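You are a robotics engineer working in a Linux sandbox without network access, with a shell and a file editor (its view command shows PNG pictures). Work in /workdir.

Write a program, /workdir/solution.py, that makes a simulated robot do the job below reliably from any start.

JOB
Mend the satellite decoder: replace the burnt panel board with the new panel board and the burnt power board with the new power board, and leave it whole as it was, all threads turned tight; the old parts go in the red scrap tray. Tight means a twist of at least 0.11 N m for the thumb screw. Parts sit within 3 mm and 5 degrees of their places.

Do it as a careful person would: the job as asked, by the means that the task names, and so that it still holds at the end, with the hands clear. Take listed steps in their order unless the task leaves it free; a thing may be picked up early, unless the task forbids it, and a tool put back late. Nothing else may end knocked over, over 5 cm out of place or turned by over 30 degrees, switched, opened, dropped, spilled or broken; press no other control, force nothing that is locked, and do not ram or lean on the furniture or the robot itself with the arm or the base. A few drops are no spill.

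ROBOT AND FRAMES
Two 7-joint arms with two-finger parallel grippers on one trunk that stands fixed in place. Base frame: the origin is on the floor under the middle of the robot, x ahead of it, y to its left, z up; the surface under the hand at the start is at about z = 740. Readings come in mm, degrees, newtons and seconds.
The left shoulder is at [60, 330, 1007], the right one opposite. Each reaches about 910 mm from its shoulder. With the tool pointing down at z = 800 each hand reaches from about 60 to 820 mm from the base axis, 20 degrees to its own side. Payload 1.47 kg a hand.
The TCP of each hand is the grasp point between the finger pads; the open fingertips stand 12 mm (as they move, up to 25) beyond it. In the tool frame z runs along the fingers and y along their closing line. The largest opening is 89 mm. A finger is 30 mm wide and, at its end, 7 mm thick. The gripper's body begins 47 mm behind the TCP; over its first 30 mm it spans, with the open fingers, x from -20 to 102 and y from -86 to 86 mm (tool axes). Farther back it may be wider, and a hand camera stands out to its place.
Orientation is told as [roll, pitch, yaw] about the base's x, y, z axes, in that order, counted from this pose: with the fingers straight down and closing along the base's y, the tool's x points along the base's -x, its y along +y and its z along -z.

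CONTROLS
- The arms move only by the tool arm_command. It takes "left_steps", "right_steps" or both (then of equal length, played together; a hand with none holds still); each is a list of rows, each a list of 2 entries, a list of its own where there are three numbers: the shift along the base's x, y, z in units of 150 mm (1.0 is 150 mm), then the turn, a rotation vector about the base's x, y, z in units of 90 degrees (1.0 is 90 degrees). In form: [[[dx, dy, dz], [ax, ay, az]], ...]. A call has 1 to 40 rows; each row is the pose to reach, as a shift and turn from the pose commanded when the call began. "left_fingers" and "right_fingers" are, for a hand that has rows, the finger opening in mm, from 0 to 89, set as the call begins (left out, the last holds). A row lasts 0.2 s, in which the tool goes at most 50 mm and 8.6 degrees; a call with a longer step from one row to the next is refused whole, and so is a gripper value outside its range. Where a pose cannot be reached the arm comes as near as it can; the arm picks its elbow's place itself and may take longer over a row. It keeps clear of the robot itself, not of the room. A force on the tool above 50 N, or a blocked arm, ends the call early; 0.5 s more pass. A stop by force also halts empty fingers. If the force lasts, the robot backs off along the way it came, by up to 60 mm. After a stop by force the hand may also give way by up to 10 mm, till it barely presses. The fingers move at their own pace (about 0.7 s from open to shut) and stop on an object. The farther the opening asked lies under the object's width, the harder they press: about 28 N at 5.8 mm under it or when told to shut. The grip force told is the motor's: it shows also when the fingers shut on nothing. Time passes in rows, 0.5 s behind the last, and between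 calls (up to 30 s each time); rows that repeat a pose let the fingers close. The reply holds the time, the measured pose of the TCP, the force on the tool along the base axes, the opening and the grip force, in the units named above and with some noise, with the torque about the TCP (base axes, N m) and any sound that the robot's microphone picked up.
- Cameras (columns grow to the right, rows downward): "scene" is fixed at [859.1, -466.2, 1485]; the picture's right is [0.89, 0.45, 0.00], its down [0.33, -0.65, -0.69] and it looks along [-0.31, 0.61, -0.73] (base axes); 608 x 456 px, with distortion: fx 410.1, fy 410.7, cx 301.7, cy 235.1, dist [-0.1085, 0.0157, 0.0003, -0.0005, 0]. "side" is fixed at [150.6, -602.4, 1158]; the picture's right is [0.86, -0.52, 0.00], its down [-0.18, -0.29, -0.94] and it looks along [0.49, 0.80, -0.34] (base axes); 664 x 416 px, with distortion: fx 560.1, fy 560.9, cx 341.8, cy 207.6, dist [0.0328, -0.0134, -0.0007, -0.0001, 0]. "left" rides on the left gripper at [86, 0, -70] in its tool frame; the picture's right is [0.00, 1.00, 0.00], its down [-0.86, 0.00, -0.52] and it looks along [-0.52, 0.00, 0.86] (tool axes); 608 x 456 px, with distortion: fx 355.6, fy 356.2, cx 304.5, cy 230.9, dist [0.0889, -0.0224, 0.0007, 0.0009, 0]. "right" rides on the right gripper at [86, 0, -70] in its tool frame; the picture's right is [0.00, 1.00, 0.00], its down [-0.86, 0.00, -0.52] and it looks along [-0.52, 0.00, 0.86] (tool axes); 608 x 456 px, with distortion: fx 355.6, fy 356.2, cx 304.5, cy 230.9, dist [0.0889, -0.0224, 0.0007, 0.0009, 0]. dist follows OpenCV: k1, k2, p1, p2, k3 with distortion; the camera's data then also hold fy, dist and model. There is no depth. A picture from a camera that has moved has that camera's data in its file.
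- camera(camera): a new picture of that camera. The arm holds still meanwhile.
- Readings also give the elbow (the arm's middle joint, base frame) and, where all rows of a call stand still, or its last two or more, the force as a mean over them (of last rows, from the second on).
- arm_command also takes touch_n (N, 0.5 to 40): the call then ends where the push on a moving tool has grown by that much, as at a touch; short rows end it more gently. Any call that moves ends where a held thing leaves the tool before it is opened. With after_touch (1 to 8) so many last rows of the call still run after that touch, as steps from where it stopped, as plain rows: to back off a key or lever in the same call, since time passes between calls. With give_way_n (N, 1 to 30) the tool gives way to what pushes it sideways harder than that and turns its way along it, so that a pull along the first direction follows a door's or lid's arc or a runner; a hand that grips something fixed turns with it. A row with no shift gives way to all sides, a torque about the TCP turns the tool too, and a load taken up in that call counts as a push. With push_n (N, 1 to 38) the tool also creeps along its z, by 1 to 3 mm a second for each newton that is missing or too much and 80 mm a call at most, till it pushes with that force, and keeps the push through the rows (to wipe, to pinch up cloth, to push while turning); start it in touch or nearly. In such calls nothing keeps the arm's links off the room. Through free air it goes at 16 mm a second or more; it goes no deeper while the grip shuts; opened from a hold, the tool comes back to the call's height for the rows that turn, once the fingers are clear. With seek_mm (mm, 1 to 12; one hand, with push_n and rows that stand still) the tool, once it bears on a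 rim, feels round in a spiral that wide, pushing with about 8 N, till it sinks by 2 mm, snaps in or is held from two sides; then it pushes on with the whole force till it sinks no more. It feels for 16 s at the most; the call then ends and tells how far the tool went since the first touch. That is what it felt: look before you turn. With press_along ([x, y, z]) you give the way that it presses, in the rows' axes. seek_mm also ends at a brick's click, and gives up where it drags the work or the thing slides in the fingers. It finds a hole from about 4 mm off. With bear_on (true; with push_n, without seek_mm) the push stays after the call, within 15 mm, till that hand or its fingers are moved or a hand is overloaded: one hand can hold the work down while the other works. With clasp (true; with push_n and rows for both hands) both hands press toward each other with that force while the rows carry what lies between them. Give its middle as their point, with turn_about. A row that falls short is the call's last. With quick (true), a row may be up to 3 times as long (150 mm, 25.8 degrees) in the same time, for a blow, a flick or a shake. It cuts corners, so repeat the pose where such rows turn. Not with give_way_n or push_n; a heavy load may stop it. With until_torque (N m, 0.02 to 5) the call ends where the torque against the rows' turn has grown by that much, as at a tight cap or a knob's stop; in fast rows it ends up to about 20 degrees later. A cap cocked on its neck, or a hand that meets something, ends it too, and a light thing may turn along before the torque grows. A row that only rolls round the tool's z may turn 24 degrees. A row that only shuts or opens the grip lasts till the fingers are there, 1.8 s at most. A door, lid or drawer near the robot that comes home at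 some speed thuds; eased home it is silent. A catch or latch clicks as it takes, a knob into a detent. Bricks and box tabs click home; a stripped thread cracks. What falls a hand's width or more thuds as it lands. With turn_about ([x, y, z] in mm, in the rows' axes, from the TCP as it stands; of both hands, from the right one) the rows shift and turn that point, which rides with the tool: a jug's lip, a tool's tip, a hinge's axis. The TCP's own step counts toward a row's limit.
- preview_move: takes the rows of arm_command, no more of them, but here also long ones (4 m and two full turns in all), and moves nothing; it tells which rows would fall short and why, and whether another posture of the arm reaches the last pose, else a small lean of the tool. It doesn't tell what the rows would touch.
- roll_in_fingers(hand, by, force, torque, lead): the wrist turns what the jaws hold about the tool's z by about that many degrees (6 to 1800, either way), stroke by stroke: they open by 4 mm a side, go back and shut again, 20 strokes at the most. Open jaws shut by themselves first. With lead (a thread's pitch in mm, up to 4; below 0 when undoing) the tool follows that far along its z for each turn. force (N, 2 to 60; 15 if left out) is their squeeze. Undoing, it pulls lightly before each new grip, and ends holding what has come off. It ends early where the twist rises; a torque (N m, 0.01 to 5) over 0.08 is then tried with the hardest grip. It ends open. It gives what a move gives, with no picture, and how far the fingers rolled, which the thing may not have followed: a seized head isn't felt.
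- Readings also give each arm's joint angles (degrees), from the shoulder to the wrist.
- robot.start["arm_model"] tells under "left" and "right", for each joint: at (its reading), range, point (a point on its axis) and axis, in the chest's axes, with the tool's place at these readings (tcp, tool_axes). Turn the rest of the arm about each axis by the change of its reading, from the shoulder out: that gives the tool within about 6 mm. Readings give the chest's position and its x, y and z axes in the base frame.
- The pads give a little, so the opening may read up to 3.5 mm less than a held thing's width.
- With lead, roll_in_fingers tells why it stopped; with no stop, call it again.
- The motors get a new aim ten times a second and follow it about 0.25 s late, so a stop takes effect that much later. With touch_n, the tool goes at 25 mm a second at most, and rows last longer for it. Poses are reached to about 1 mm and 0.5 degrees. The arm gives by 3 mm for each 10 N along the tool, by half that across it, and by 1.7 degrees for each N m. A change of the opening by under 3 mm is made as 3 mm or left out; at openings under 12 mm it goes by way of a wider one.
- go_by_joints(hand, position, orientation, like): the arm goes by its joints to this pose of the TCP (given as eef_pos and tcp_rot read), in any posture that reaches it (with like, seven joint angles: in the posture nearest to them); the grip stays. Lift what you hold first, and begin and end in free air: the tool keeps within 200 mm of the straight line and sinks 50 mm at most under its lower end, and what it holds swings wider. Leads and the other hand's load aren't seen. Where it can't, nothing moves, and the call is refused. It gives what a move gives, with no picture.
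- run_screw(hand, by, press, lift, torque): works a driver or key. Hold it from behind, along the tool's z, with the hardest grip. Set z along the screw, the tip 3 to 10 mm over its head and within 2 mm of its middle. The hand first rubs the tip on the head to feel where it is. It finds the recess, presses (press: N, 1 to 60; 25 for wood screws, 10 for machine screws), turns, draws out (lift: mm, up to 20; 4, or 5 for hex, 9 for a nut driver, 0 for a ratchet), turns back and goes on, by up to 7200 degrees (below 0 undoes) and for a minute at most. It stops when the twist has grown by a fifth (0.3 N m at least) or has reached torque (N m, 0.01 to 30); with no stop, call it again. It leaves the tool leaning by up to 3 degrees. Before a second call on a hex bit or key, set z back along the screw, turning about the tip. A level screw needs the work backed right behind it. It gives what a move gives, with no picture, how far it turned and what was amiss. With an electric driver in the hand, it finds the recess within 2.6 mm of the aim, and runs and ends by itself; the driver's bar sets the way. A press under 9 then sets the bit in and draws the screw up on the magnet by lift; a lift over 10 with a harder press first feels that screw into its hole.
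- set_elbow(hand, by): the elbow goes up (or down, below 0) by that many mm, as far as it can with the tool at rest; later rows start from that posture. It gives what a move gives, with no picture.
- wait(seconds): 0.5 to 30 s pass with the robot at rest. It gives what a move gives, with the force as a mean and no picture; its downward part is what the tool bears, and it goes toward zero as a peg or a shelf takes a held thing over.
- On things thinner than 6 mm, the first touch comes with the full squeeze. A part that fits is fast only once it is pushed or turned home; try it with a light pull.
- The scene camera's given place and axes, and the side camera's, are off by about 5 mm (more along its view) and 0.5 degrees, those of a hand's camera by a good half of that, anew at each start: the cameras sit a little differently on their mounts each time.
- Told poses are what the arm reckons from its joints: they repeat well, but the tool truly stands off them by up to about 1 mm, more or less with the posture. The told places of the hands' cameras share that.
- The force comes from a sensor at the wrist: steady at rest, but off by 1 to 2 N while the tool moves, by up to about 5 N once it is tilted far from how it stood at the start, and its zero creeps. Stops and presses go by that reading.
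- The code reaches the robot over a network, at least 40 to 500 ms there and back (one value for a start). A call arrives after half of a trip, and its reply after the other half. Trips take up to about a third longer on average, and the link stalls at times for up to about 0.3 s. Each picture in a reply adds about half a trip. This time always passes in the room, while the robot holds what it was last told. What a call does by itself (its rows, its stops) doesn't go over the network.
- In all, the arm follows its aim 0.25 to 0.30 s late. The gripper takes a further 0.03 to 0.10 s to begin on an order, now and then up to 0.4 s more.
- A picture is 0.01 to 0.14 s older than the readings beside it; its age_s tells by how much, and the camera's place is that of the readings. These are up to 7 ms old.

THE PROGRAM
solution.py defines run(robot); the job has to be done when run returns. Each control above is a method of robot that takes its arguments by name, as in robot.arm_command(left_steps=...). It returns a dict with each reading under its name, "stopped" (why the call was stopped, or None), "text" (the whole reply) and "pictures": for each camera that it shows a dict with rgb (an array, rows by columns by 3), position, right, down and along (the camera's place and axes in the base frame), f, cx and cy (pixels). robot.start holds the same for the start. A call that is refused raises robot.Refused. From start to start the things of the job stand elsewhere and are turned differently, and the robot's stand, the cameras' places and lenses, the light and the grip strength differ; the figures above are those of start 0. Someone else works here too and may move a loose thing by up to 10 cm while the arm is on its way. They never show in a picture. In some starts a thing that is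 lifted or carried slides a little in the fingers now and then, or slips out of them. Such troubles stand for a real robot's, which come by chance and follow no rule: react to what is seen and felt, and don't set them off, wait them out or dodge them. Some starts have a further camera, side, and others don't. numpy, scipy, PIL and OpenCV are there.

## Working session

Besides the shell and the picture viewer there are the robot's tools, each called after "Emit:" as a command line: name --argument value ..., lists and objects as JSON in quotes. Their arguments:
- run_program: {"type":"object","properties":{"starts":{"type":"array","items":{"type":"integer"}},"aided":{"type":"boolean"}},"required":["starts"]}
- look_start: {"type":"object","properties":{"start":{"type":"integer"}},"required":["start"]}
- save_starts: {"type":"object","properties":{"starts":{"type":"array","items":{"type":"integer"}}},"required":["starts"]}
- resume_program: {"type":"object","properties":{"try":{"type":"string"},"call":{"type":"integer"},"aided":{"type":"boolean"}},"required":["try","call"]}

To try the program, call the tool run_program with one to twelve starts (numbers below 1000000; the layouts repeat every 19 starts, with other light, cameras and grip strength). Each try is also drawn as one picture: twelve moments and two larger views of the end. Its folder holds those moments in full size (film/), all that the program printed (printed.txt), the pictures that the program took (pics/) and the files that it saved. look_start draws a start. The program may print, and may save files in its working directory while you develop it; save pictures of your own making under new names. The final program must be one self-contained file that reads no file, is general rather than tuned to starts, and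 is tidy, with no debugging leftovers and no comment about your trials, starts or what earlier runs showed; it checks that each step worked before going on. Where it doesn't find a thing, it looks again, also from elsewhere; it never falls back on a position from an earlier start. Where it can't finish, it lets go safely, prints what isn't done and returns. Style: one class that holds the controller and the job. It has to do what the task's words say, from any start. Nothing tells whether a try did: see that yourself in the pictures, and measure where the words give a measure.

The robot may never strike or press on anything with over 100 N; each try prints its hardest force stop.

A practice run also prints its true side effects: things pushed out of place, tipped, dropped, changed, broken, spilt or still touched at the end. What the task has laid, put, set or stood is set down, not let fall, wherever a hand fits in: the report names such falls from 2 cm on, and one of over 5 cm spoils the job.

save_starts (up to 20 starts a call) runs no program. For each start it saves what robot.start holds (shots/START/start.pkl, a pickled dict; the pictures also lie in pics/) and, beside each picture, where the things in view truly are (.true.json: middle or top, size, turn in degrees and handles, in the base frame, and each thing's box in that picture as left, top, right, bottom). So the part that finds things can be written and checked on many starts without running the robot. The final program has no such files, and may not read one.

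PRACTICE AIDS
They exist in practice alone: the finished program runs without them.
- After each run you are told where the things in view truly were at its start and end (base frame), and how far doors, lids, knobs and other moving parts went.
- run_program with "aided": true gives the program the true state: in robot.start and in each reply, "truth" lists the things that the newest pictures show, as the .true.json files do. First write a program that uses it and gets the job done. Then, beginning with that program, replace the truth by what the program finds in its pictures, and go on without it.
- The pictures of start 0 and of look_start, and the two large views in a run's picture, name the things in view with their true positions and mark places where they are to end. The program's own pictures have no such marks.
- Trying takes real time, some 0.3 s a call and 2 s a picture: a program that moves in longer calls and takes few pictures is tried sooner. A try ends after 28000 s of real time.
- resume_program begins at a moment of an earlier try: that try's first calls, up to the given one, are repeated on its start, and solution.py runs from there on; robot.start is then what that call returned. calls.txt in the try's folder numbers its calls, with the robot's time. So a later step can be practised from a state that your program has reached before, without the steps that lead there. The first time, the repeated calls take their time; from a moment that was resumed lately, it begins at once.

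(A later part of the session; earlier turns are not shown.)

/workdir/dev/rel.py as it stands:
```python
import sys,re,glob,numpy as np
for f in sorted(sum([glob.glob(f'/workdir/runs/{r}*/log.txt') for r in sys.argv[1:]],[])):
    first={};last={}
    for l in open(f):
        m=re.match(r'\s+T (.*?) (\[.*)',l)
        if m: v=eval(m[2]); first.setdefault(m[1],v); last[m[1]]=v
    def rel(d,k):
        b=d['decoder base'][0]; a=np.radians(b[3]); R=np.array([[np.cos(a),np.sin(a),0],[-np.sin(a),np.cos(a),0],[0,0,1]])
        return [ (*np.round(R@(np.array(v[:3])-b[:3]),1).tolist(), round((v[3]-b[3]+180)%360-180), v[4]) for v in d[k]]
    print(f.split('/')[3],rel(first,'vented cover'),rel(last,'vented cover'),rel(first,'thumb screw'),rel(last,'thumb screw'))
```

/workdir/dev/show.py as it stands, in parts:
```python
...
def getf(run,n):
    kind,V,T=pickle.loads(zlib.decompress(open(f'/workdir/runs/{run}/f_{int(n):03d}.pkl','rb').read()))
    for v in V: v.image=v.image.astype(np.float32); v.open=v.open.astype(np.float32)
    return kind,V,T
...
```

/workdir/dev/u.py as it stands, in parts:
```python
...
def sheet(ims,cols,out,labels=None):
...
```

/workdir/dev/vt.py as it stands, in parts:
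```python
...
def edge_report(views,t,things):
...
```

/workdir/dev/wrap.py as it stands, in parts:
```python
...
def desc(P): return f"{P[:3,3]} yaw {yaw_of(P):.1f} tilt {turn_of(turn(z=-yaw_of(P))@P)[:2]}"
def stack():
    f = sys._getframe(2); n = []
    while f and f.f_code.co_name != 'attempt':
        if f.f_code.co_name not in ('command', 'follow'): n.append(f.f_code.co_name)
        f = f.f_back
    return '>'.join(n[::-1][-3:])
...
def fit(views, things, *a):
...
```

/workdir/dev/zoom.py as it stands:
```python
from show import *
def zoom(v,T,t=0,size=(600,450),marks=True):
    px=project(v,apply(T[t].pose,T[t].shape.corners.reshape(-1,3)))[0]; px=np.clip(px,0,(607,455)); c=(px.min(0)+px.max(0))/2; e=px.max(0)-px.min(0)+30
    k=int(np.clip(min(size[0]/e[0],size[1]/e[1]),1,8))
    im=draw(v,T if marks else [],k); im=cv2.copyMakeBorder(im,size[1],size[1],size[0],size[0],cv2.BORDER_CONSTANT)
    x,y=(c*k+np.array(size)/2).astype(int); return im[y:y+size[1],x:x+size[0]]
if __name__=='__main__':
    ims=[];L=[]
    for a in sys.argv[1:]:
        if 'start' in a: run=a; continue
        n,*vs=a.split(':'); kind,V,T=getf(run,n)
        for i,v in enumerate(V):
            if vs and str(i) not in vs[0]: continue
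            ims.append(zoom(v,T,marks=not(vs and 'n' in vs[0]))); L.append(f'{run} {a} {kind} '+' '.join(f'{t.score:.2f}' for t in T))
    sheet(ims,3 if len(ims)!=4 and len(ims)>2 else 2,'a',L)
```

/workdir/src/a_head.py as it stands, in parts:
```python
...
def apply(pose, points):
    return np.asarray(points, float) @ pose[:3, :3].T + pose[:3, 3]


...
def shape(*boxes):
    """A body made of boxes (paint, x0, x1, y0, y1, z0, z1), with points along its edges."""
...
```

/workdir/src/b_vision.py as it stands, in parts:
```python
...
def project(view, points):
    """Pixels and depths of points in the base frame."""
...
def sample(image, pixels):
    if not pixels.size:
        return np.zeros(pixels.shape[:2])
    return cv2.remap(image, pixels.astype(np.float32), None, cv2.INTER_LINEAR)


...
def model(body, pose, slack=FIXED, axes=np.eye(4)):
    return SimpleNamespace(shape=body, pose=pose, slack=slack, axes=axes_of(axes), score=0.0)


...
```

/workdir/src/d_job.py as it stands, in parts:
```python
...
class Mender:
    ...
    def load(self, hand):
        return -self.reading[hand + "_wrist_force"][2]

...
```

View /workdir/v/a.png

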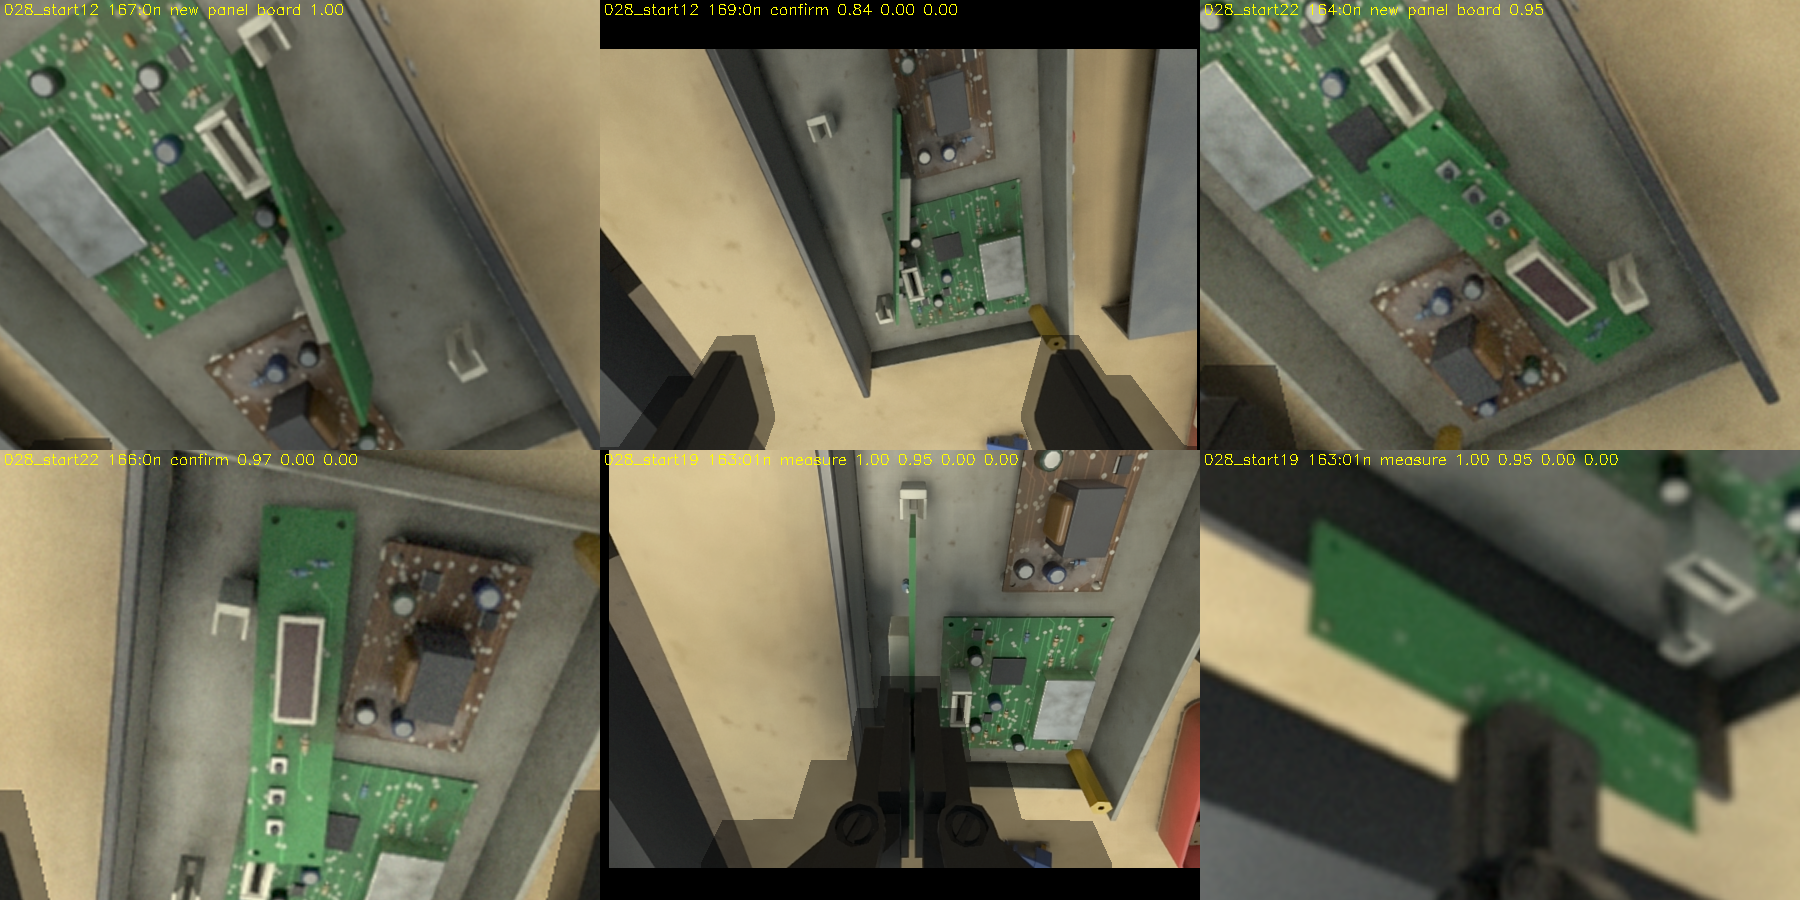

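```bash
cd /workdir && for s in 19 20 25 27 34 12; do grep -E "roll r" runs/028_start$s/log.txt | sed -E 's/.* Tz/Tz/' | cut -c1-220 | tail -4; echo; done; python dev/rel.py 028 2>&1 | tail -12; cat dev/ed.py dev/vt.py dev/t9.py
```

```text
Tz 0.0 w 24.4 0 q -46 87 the twist at the wrist rose to the torque asked for fingers rolled: 1.0 strokes: 2
Tz 0.01 w 24.4 0 q -47 97 the twist at the wrist rose to the torque asked for fingers rolled: 1.0 strokes: 2
Tz 0.01 w 24.4 0 q -43 100 the twist at the wrist rose to the torque asked for fingers rolled: 1.0 strokes: 2
Tz 0.01 w 24.4 0 q -41 141  fingers rolled: 30.0 strokes: 2

Tz -0.01 w 24.4 0 q -46 84 the twist at the wrist rose to the torque asked for fingers rolled: 1.0 strokes: 2
Tz 0.0 w 24.4 0 q -47 93 the twist at the wrist rose to the torque asked for fingers rolled: 1.0 strokes: 2
Tz -0.02 w 24.4 0 q -40 107 the twist at the wrist rose to the torque asked for fingers rolled: 1.0 strokes: 2
Tz 0.0 w 24.4 0 q -42 116 the twist at the wrist rose to the torque asked for fingers rolled: 1.0 strokes: 2

Tz 0.01 w 24.4 0 q -45 86 the twist at the wrist rose to the torque asked for fingers rolled: 1.0 strokes: 2
Tz 0.0 w 24.4 0 q -40 125  fingers rolled: 30.0 strokes: 2
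Tz 0.0 w 24.4 0 q -48 100 the twist at the wrist rose to the torque asked for fingers rolled: 1.0 strokes: 2
Tz 0.01 w 24.4 0 q -47 138  fingers rolled: 30.0 strokes: 2

Tz -0.01 w 24.5 0 q -46 86 the twist at the wrist rose to the torque asked for fingers rolled: 1.0 strokes: 2
Tz -0.01 w 24.5 0 q -47 96 the twist at the wrist rose to the torque asked for fingers rolled: 1.0 strokes: 2
Tz 0.0 w 24.5 0 q -38 98 the twist at the wrist rose to the torque asked for fingers rolled: 1.0 strokes: 2
Tz 0.0 w 24.5 0 q -35 130  fingers rolled: 30.0 strokes: 1

Tz 0.0 w 24.3 0 q -42 96 the twist at the wrist rose to the torque asked for fingers rolled: 1.0 strokes: 2
Tz 0.01 w 24.3 0 q -44 107 the twist at the wrist rose to the torque asked for fingers rolled: 1.0 strokes: 2
Tz 0.01 w 24.3 0 q -47 100 the twist at the wrist rose to the torque asked for fingers rolled: 11.0 strokes: 2
Tz 0.01 w 24.3 0 q -49 111 the twist at the wrist rose to the torque asked for fingers rolled: 1.0 strokes: 2

Tz -0.01 w 24.4 0 q -46 91 the twist at the wrist rose to the torque asked for fingers rolled: 18.0 strokes: 2
Tz 0.0 w 24.4 0 q -47 101 the twist at the wrist rose to the torque asked for fingers rolled: 1.0 strokes: 2
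Tz -0.01 w 24.4 0 q -42 100 the twist at the wrist rose to the torque asked for fingers rolled: 1.0 strokes: 2
Tz -0.01 w 24.4 0 q -44 111 the twist at the wrist rose to the torque asked for fingers rolled: 1.0 strokes: 2

028_start12 [(0.2, 1.0, 11.0, 0, 0)] [(0.3, 2.0, 11.0, 0, 0)] [(-98.1, 58.1, 26.0, 0, 0), (98.2, 57.3, 26.0, 0, 0)] [(-97.0, 58.9, 26.0, -1, 0), (99.2, 57.2, 26.0, 7, 0)]
028_start19 [(0.0, 0.0, 11.0, 0, 0)] [(0.1, 1.0, 11.0, 0, 0)] [(-97.2, 57.9, 26.0, 0, 0), (99.2, 56.2, 26.0, 0, 0)] [(-97.2, 57.9, 26.0, 4, 0), (98.2, 57.3, 26.0, 5, 0)]
028_start20 [(0.0, 0.0, 11.0, 0, 0)] [(-0.8, 2.1, 11.0, 0, 0)] [(-97.6, 56.5, 26.0, 0, 0), (97.5, 57.1, 26.0, 0, 0)] [(-98.5, 57.6, 26.0, 7, 0), (97.6, 58.1, 26.0, 3, 0)]
028_start22 [(0.9, 0.3, 11.0, 0, 0)] [(1.0, 176.0, 1.0, 0, 0)] [(-97.4, 57.1, 26.0, 0, 0), (98.4, 57.1, 26.0, 0, 0)] [(-97.0, 233.0, 16.0, 38, 0), (99.0, 232.0, 16.0, 40, 0)]
028_start25 [(0.0, 0.0, 11.0, 0, 0)] [(0.2, 1.0, 11.0, 0, 0)] [(-98.8, 56.7, 26.0, 0, 0), (97.4, 57.6, 26.0, 0, 0)] [(-97.8, 56.4, 26.0, 1, 0), (97.4, 57.6, 26.0, 0, 0)]
028_start27 [(-0.6, 0.8, 11.0, 0, 0)] [(-0.3, 2.2, 11.0, 0, 0)] [(-99.0, 57.4, 26.0, 0, 0), (97.0, 58.2, 26.0, 0, 0)] [(-98.2, 58.0, 26.0, 4, 0), (97.6, 57.4, 26.0, 11, 0)]
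028_start33 [(0.2, 1.0, 11.0, 0, 0)] [(22.9, 185.2, 1.0, -6, 0)] [(-98.0, 57.4, 26.0, 0, 0), (97.9, 58.0, 26.0, 0, 0)] [(-68.4, 251.7, 16.0, 29, 0), (126.6, 230.1, 16.0, 35, 0)]
028_start34 [(-0.9, 1.1, 11.0, 0, 0)] [(0.1, 1.0, 11.0, 0, 0)] [(-98.3, 58.8, 26.0, 0, 0), (98.4, 57.6, 26.0, 0, 0)] [(-98.3, 57.0, 26.0, 3, 0), (97.2, 57.4, 26.0, 9, 0)]
def sub(f,a,b):
    f='/workdir/src/'+{'a':'a_head','b':'b_vision','c':'c_arm','d':'d_job'}[f]+'.py' if len(f)==1 else f
    s=open(f).read(); assert s.count(a)==1,(f,s.count(a),a); open(f,'w').write(s.replace(a,b))
def between(f,a,b,new):
    f='/workdir/src/'+{'a':'a_head','b':'b_vision','c':'c_arm','d':'d_job'}[f]+'.py' if len(f)==1 else f
    s=open(f).read(); assert s.count(a)==1,(s.count(a),a); i=s.index(a); j=s.index(b,i+1); open(f,'w').write(s[:i]+new+s[j:])
import sys,pickle,glob,time
exec(open('/workdir/src/a_head.py').read()+open('/workdir/src/b_vision.py').read()+open('/workdir/src/c_arm.py').read())
from u import load,sheet
np.set_printoptions(precision=2,suppress=True,linewidth=170)
MOUNT=np.eye(4); MOUNT[:3,3]=86.3,0,-70; a=np.radians(31.1); MOUNT[:3,:3]=np.c_[[0,1,0],[-np.cos(a),0,-np.sin(a)],[-np.sin(a),0,np.cos(a)]]
MR=shift(-0.77,1.02,2.73)@turn(-0.16,0.03,-0.07)
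def gains_of(rgbs):
    px=np.concatenate([cv2.blur(r,(5,5))[::6,::6].reshape(-1,3) for r in rgbs]).astype(float)+1
    ok=(px[:,0]>1.15*px[:,2])&(px[:,0]<1.6*px[:,1])&(px[:,0]>.95*px[:,1])&(px.max(1)<250); px=px[ok]; px=px[px[:,1]>=np.median(px[:,1])]
    g=np.array(PAINTS['table'][0])/np.median(px/px[:,1:2],0); return g/g[1]
def mk(p,opening,corr=np.eye(4),gains=None,slack=FIXED):
    v=view_of(p,gains_of([p['rgb']]) if gains is None else gains,corr,opening); v.slack=slack; v.tool=v.eye@inverse(corr)@inverse(CAMERA); return v
def thing(s,pose,slack=(20,20,2,.3,.3,10)): return model(s,pose,slack,pose)
def draw(v,things,k=1,reach=1):
    im=(255*(np.clip(v.image[:,:,::-1],0,255)/255)**.75*(.6+.4*v.open[...,None])).astype(np.uint8); im=cv2.resize(im,None,fx=k,fy=k,interpolation=cv2.INTER_CUBIC)
    for t in things:
        e=outline(v,t,things)
        if not len(e.points): continue
        g,_,f,_=edge_gaps(v,t.pose,e,reach); px=project(v,apply(t.pose,e.points))[0]
        for q,gg,ff in zip(px,g,f): cv2.circle(im,tuple(np.round((q+.5)*k-.5).astype(int).tolist()),1,(0,0,255) if not ff else (0,255,0) if abs(gg)<.5 else (0,255,255) if abs(gg)<1.2 else (255,0,255),-1)
    return im
def desc(P): return f"{P[:3,3]} yaw {yaw_of(P):.2f} tilt {turn_of(turn(z=-yaw_of(P))@P)[:2]}"
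def edge_report(views,t,things):
    R={}
    for i,v in enumerate(views):
        e=outline(v,t,things)
        if not len(e.points): continue
        g,s,f,_=edge_gaps(v,t.pose,e,1.5); s=s@t.pose[:3,:3]
        for p,w,gg,ss,ff,fine in zip(e.points,e.ways,g,s,f,e.fine):
            if not ff or fine: continue
            ax=np.abs(w).argmax(); key=tuple('*' if j==ax else round(float(p[j]),1) for j in range(3))
            R.setdefault(key,{}).setdefault(i,[]).append((gg,ss))
    for key,d in R.items():
        out=[];A=[];b=[]
        for i,l in d.items():
            if len(l)<4: continue
            ss=np.mean([x[1] for x in l],0); ss[key.index('*')]=0; gg=np.median([x[0] for x in l]); j=1 if key[0]=='*' else 0; n=length(ss)*np.sign(ss[j])
            out.append(f'{i}:{gg/n:+.2f}'); A.append(ss/n); b.append(gg/n)
        if out: A=np.array(A); print(key,np.linalg.solve(A.T@A+np.diag([.02,.02,.15]),A.T@np.array(b)),' '.join(out))
from zoom import *
from copy import copy
def renew(s):
    b=s.boxes
    for S in (PANEL,POWER,PLUG,COVER,DECODER,TRAY):
        if len(b)==len(S.boxes) and np.allclose(b[0][1:],S.boxes[0][1:],atol=1) and b[0][0]==S.boxes[0][0]: return S
    if len(b)>=len(BASE.boxes) and b[0]==BASE.boxes[0]: return shape(*BASE.boxes,*b[13:])
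    return shape(*b)
def fresh(run,n):
    k,V,T=getf(run,n)
    for v in V: v.eye=getattr(v,'before',v.eye)
    for t in T: t.pose=getattr(t,'before',t.pose); t.shape=renew(t.shape)
    return k,V,T
if __name__=='__main__':
  for run,ns in (('017_start0',(152,155,166,169,179)),('017_start3',(150,153,164,167)),('017_start5',(153,156)),('017_start18',(152,155))):
    for n in ns:
        k,V,T=fresh(run,n); t0=time.time()
        if k=='measure': V[1].slack=(2,2,2,.3,.3,.3)
        fit(V,T,(3,2.5,2,1.5,1,1)); d=inverse(T[0].before)@T[0].pose
        print(run,n,k,f'{T[0].score:.2f} {T[1].score:.2f}',d[:3,3],turn_of(d),desc(inverse(T[1].pose)@T[0].pose)+' '+desc(T[1].pose) if k=='measure' else desc(T[0].pose),f'{time.time()-t0:.2f}s')
  for s in (0,3,5,18):
    for g in (1,):
        k,V,T=fresh(f'017_start{s}',41)
        for v in V: v.image=(150*(v.image/150)**g).astype(np.float32)
        m=fit(V,T,(20, 14, 9, 6, 4, 2.5, 1.5, 1, 1),MOUNTED); G=[]
        for v in V:
            e=outline(v,T[0],T); a,_,f,_=edge_gaps(v,T[0].pose,e,1); sg=np.sign(e.contrast[:,0]-e.contrast[:,2]); G+=list((a*sg)[f&~e.fine])
        print(s,g,f'{T[0].score:.2f} med {np.median(G):.2f} mad {np.median(np.abs(G-np.median(G))):.3f}',m[:3,3],turn_of(m))
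```

```bash
cd /workdir/dev && cat > t24.py <<'E'
from t9 import *
P=shape(("green", -62.5, 62.5, -0.8, 0.8, -14, 14),("white", -30, 6, -7.8, -0.8, -7, 7),("dark",-28,4,-7.9,-7.8,-5,5),*[("any", x-4, x+4, -6, -0.8, -4, 4) for x in (22,34,46)])
k,V,T=getf('028_start22',166); k,V2,T2=getf('028_start22',164)
V=V+V2
t=model(P,T[0].pose,(20,20,20,10,10,10)); fit(V,[t],(3,2,1.5,1.5,1,1)); print(t.score,desc(t.pose)); edge_report(V,t,[t])
ims=[zoom(v,[t]) for v in V]
# rectified face
g=np.mgrid[-18:18:.2,-66:66:.2]
for y in (-0.8,-5,-7.8):
    pts=np.stack([g[1],np.full_like(g[0],y),-g[0]],-1); im=sample(V[0].image,project(V[0],apply(t.pose,pts))[0]); im=np.ascontiguousarray((255*(np.clip(im[...,::-1],0,255)/255)**.75).astype(np.uint8))
    for x in range(-60,61,10): cv2.line(im,(int((x+66)*5),0),(int((x+66)*5),12 if x else 24),(0,0,255))
    ims.append(im)
sheet([ims[0],ims[1],cv2.resize(np.vstack(ims[2:]),(600,450))],3,'a',['','',''])
E
python t24.py
```

```text
0.9407894736842105 [369.67 -47.44 760.55] yaw -82.92 tilt [89.07 -8.4 ]
('*', 0.8, -14.0) [ 0.   -0.53 -0.3 ] 0:+0.33 1:-0.02
('*', 0.8, 14.0) [0.   0.   0.02] 0:+0.02
(-62.5, -0.8, '*') [-0.08 -0.01  0.  ] 0:-0.08
(62.5, 0.8, '*') [0.42 0.29 0.  ] 0:+0.52
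('*', -0.8, 14.0) [ 0.   -0.22  0.08] 1:-0.17
(-62.5, 0.8, '*') [-0.05  0.05  0.  ] 1:-0.07
(62.5, -0.8, '*') [ 0.1  -0.04  0.  ] 1:+0.11
```

View /workdir/v/a.png

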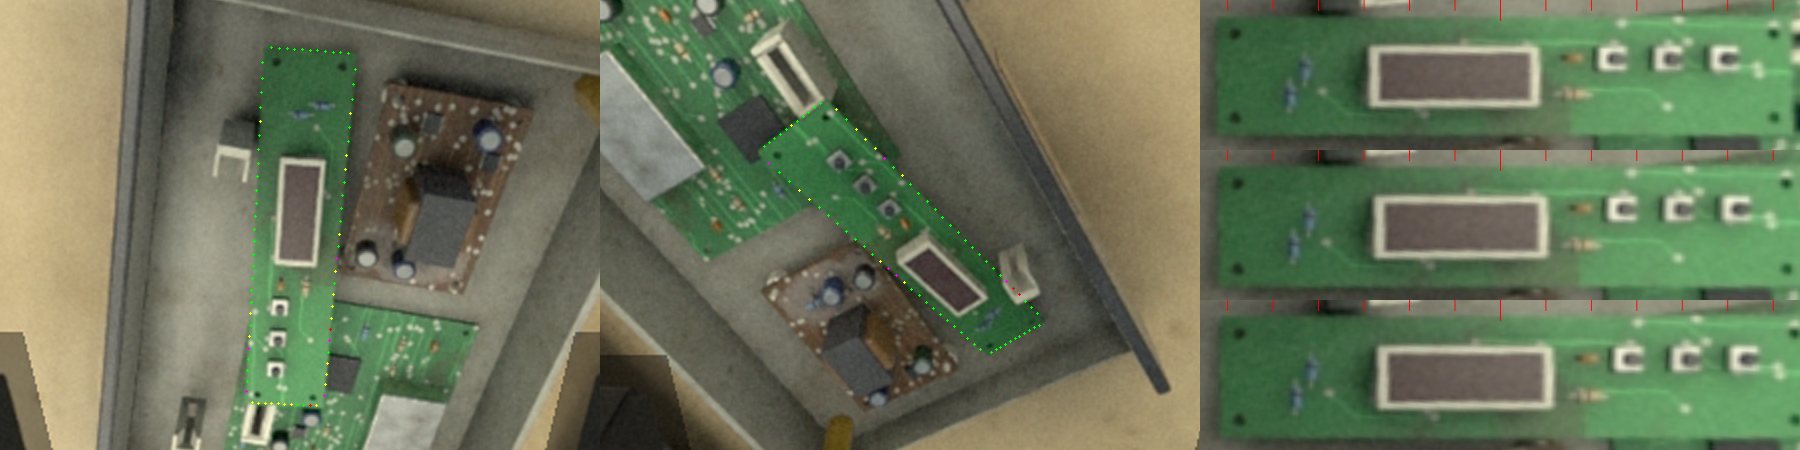

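```bash
cd /workdir/dev && sed -i 's/t=model(P,T\[0\].pose,/t=model(P,T[0].pose@turn(x=180),/; s/("white", -30, 6, -7.8, -0.8, -7, 7),("dark",-28,4,-7.9,-7.8,-5,5)/("white", -31, 6, -7.8, -0.8, -7, 7),("dark",-29.3,4.3,-7.9,-7.8,-5.3,5.3)/' t24.py && python t24.py
```

```text
0.9202702702702703 [369.84 -47.49 759.84] yaw -82.83 tilt [-88.65  -8.3 ]
('*', -0.8, -14.0) [ 0.   -0.05 -0.13] 0:-0.15
('*', -0.8, 14.0) [0.   0.4  0.21] 0:-0.24 1:+0.02
(-62.5, 0.8, '*') [ 0.05 -0.01  0.  ] 0:+0.05
(62.5, -0.8, '*') [ 0.93 -0.64  0.  ] 0:+1.15
('*', -7.8, -7.0) [ 0.   -0.   -0.01] 0:-0.01
('*', -7.8, 7.0) [0.   0.21 0.11] 0:-0.13 1:+0.00
(-31.0, -0.8, '*') [ 1.77 -0.46  0.  ] 0:+1.87
(6.0, -7.8, '*') [-0.6   0.26  0.  ] 0:-0.67
('*', -7.9, -5.3) [ 0.    0.12 -0.04] 0:-0.04 1:+0.09
('*', -7.9, 5.3) [0.   0.6  0.13] 0:-0.16 1:+0.17
('*', -7.8, -5.3) [ 0.    0.04 -0.04] 0:-0.04 1:+0.06
('*', -7.8, 5.3) [0.   0.52 0.13] 0:-0.16 1:+0.13
(-29.3, -7.9, '*') [ 0.41 -0.16  0.  ] 0:+0.45 1:+0.21
(-29.3, -7.8, '*') [ 0.41 -0.26  0.  ] 0:+0.48 1:+0.14
(4.3, -7.9, '*') [-1.26 -0.59  0.  ] 0:-0.93 1:-1.40
(4.3, -7.8, '*') [-1.26 -0.69  0.  ] 0:-0.89 1:-1.46
('*', 0.8, -14.0) [ 0.   -0.1   0.04] 1:-0.08
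(-62.5, -0.8, '*') [-0.2 -0.2  0. ] 1:-0.29
(62.5, 0.8, '*') [-0.09 -0.03  0.  ] 1:-0.09
('*', -0.8, -7.0) [ 0.   -0.44  0.15] 1:-0.32
(-31.0, -7.8, '*') [-0.21 -0.18  0.  ] 1:-0.28
(6.0, -0.8, '*') [-1.16 -0.75  0.  ] 1:-1.41
```

```bash
cd /workdir && python - <<'E'
import json,glob,numpy as np
R={}
for s in range(19):
    seen={}
    for f in glob.glob(f'shots/{s}/**/*.true.json',recursive=True):
        d=json.load(open(f)); d=d['things'] if isinstance(d,dict) else d
        for t in d:
            if t.get('centre'): seen[t['name']]=(t['centre'],t.get('size'))
    for k,v in seen.items(): R.setdefault(k,[]).append((s,*v))
for k,v in R.items():
    c=np.array([x[1] for x in v]); print(k,len(v),c.min(0),c.max(0),v[0][2])
for k in R:
    if 'new' in k or 'leaf' in k: print(k,[(x[0],int(x[1][0]),int(x[1][1])) for x in R[k]])
E
cat dev/t7.py
```

```text
decoder base 19 [468. -96. 763.] [670. 196. 763.] [228.0, 155.0, 47.0]
new power board 19 [337. 104. 752.] [724. 481. 752.] [70.0, 45.0, 24.0]
new panel board 19 [313.  94. 744.] [699. 520. 748.] [125.0, 9.0, 28.0]
vented cover 19 [468. -96. 774.] [670. 196. 774.] [228.0, 144.0, 49.0]
thumb screw 19 [528. -87. 789.] [734. 101. 789.] [16.0, 16.0, 23.0]
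scrap tray 11 [ 650. -360.  754.] [ 700. -124.  754.] [200.0, 140.0, 28.0]
decoder leaflet 1 [842.  68. 873.] [842.  68. 873.] [420.0, 193.0, 265.0]
new power board [(0, 433, 212), (1, 624, 410), (2, 703, 297), (3, 669, 104), (4, 423, 366), (5, 337, 192), (6, 419, 126), (7, 662, 350), (8, 423, 183), (9, 507, 449), (10, 450, 481), (11, 471, 303), (12, 724, 311), (13, 641, 292), (14, 506, 463), (15, 644, 185), (16, 650, 356), (17, 715, 181), (18, 688, 138)]
new panel board [(0, 549, 444), (1, 628, 250), (2, 699, 138), (3, 554, 94), (4, 647, 348), (5, 636, 350), (6, 613, 257), (7, 313, 256), (8, 679, 433), (9, 444, 244), (10, 419, 274), (11, 627, 281), (12, 630, 520), (13, 591, 509), (14, 366, 250), (15, 493, 323), (16, 604, 240), (17, 450, 311), (18, 500, 295)]
decoder leaflet [(3, 842, 68)]
from t2 import *
print(np.abs(MOUNT-CAMERA).max())
none=np.zeros(CELLS.shape[:2],bool); ims=[]
for s in range(19):
    V,T=data(s); S=[V[k] for k in ('s0','s1','s2','s3')]; out=f'{s:2d}'; t0=time.time()
    for n,k,item in (('dec','dec',vented('d',DECODER)),('pa','np',panel_board('p','green')),('pw','nw',power_board('w','yellow')),('tr','s2',part('t',TRAY))):
        c=candidates(S,item,none); d=c[0][:2,3]-T[n].pose[:2,3]; out+=f' | {len(c)} {length(d):3.0f} {(yaw_of(c[0])-yaw_of(T[n].pose)+90)%180-90:3.0f}'
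        if k in V:
            c=candidates([V[k]],item,none); b=recognise(V[k],item,c[:4]); d=b.pose@inverse(T[n].pose)
            m=shift(*middle_of(item,b.pose))
            out+=f' > {length((b.pose-T[n].pose)[:3,3]):3.0f} {length(turn_of(d)):3.0f} {b.score:.2f} {speckle(V[k],item,b.pose):.2f} {speckle(V[k],item,m@turn(z=180)@inverse(m)@b.pose):.2f}'
        else: out+=' '*25
    print(out,f'{time.time()-t0:.1f}s')
    ims.append(((plan(S,'table',0)+1)*127).astype(np.uint8))
sheet(ims,4,'a')
```

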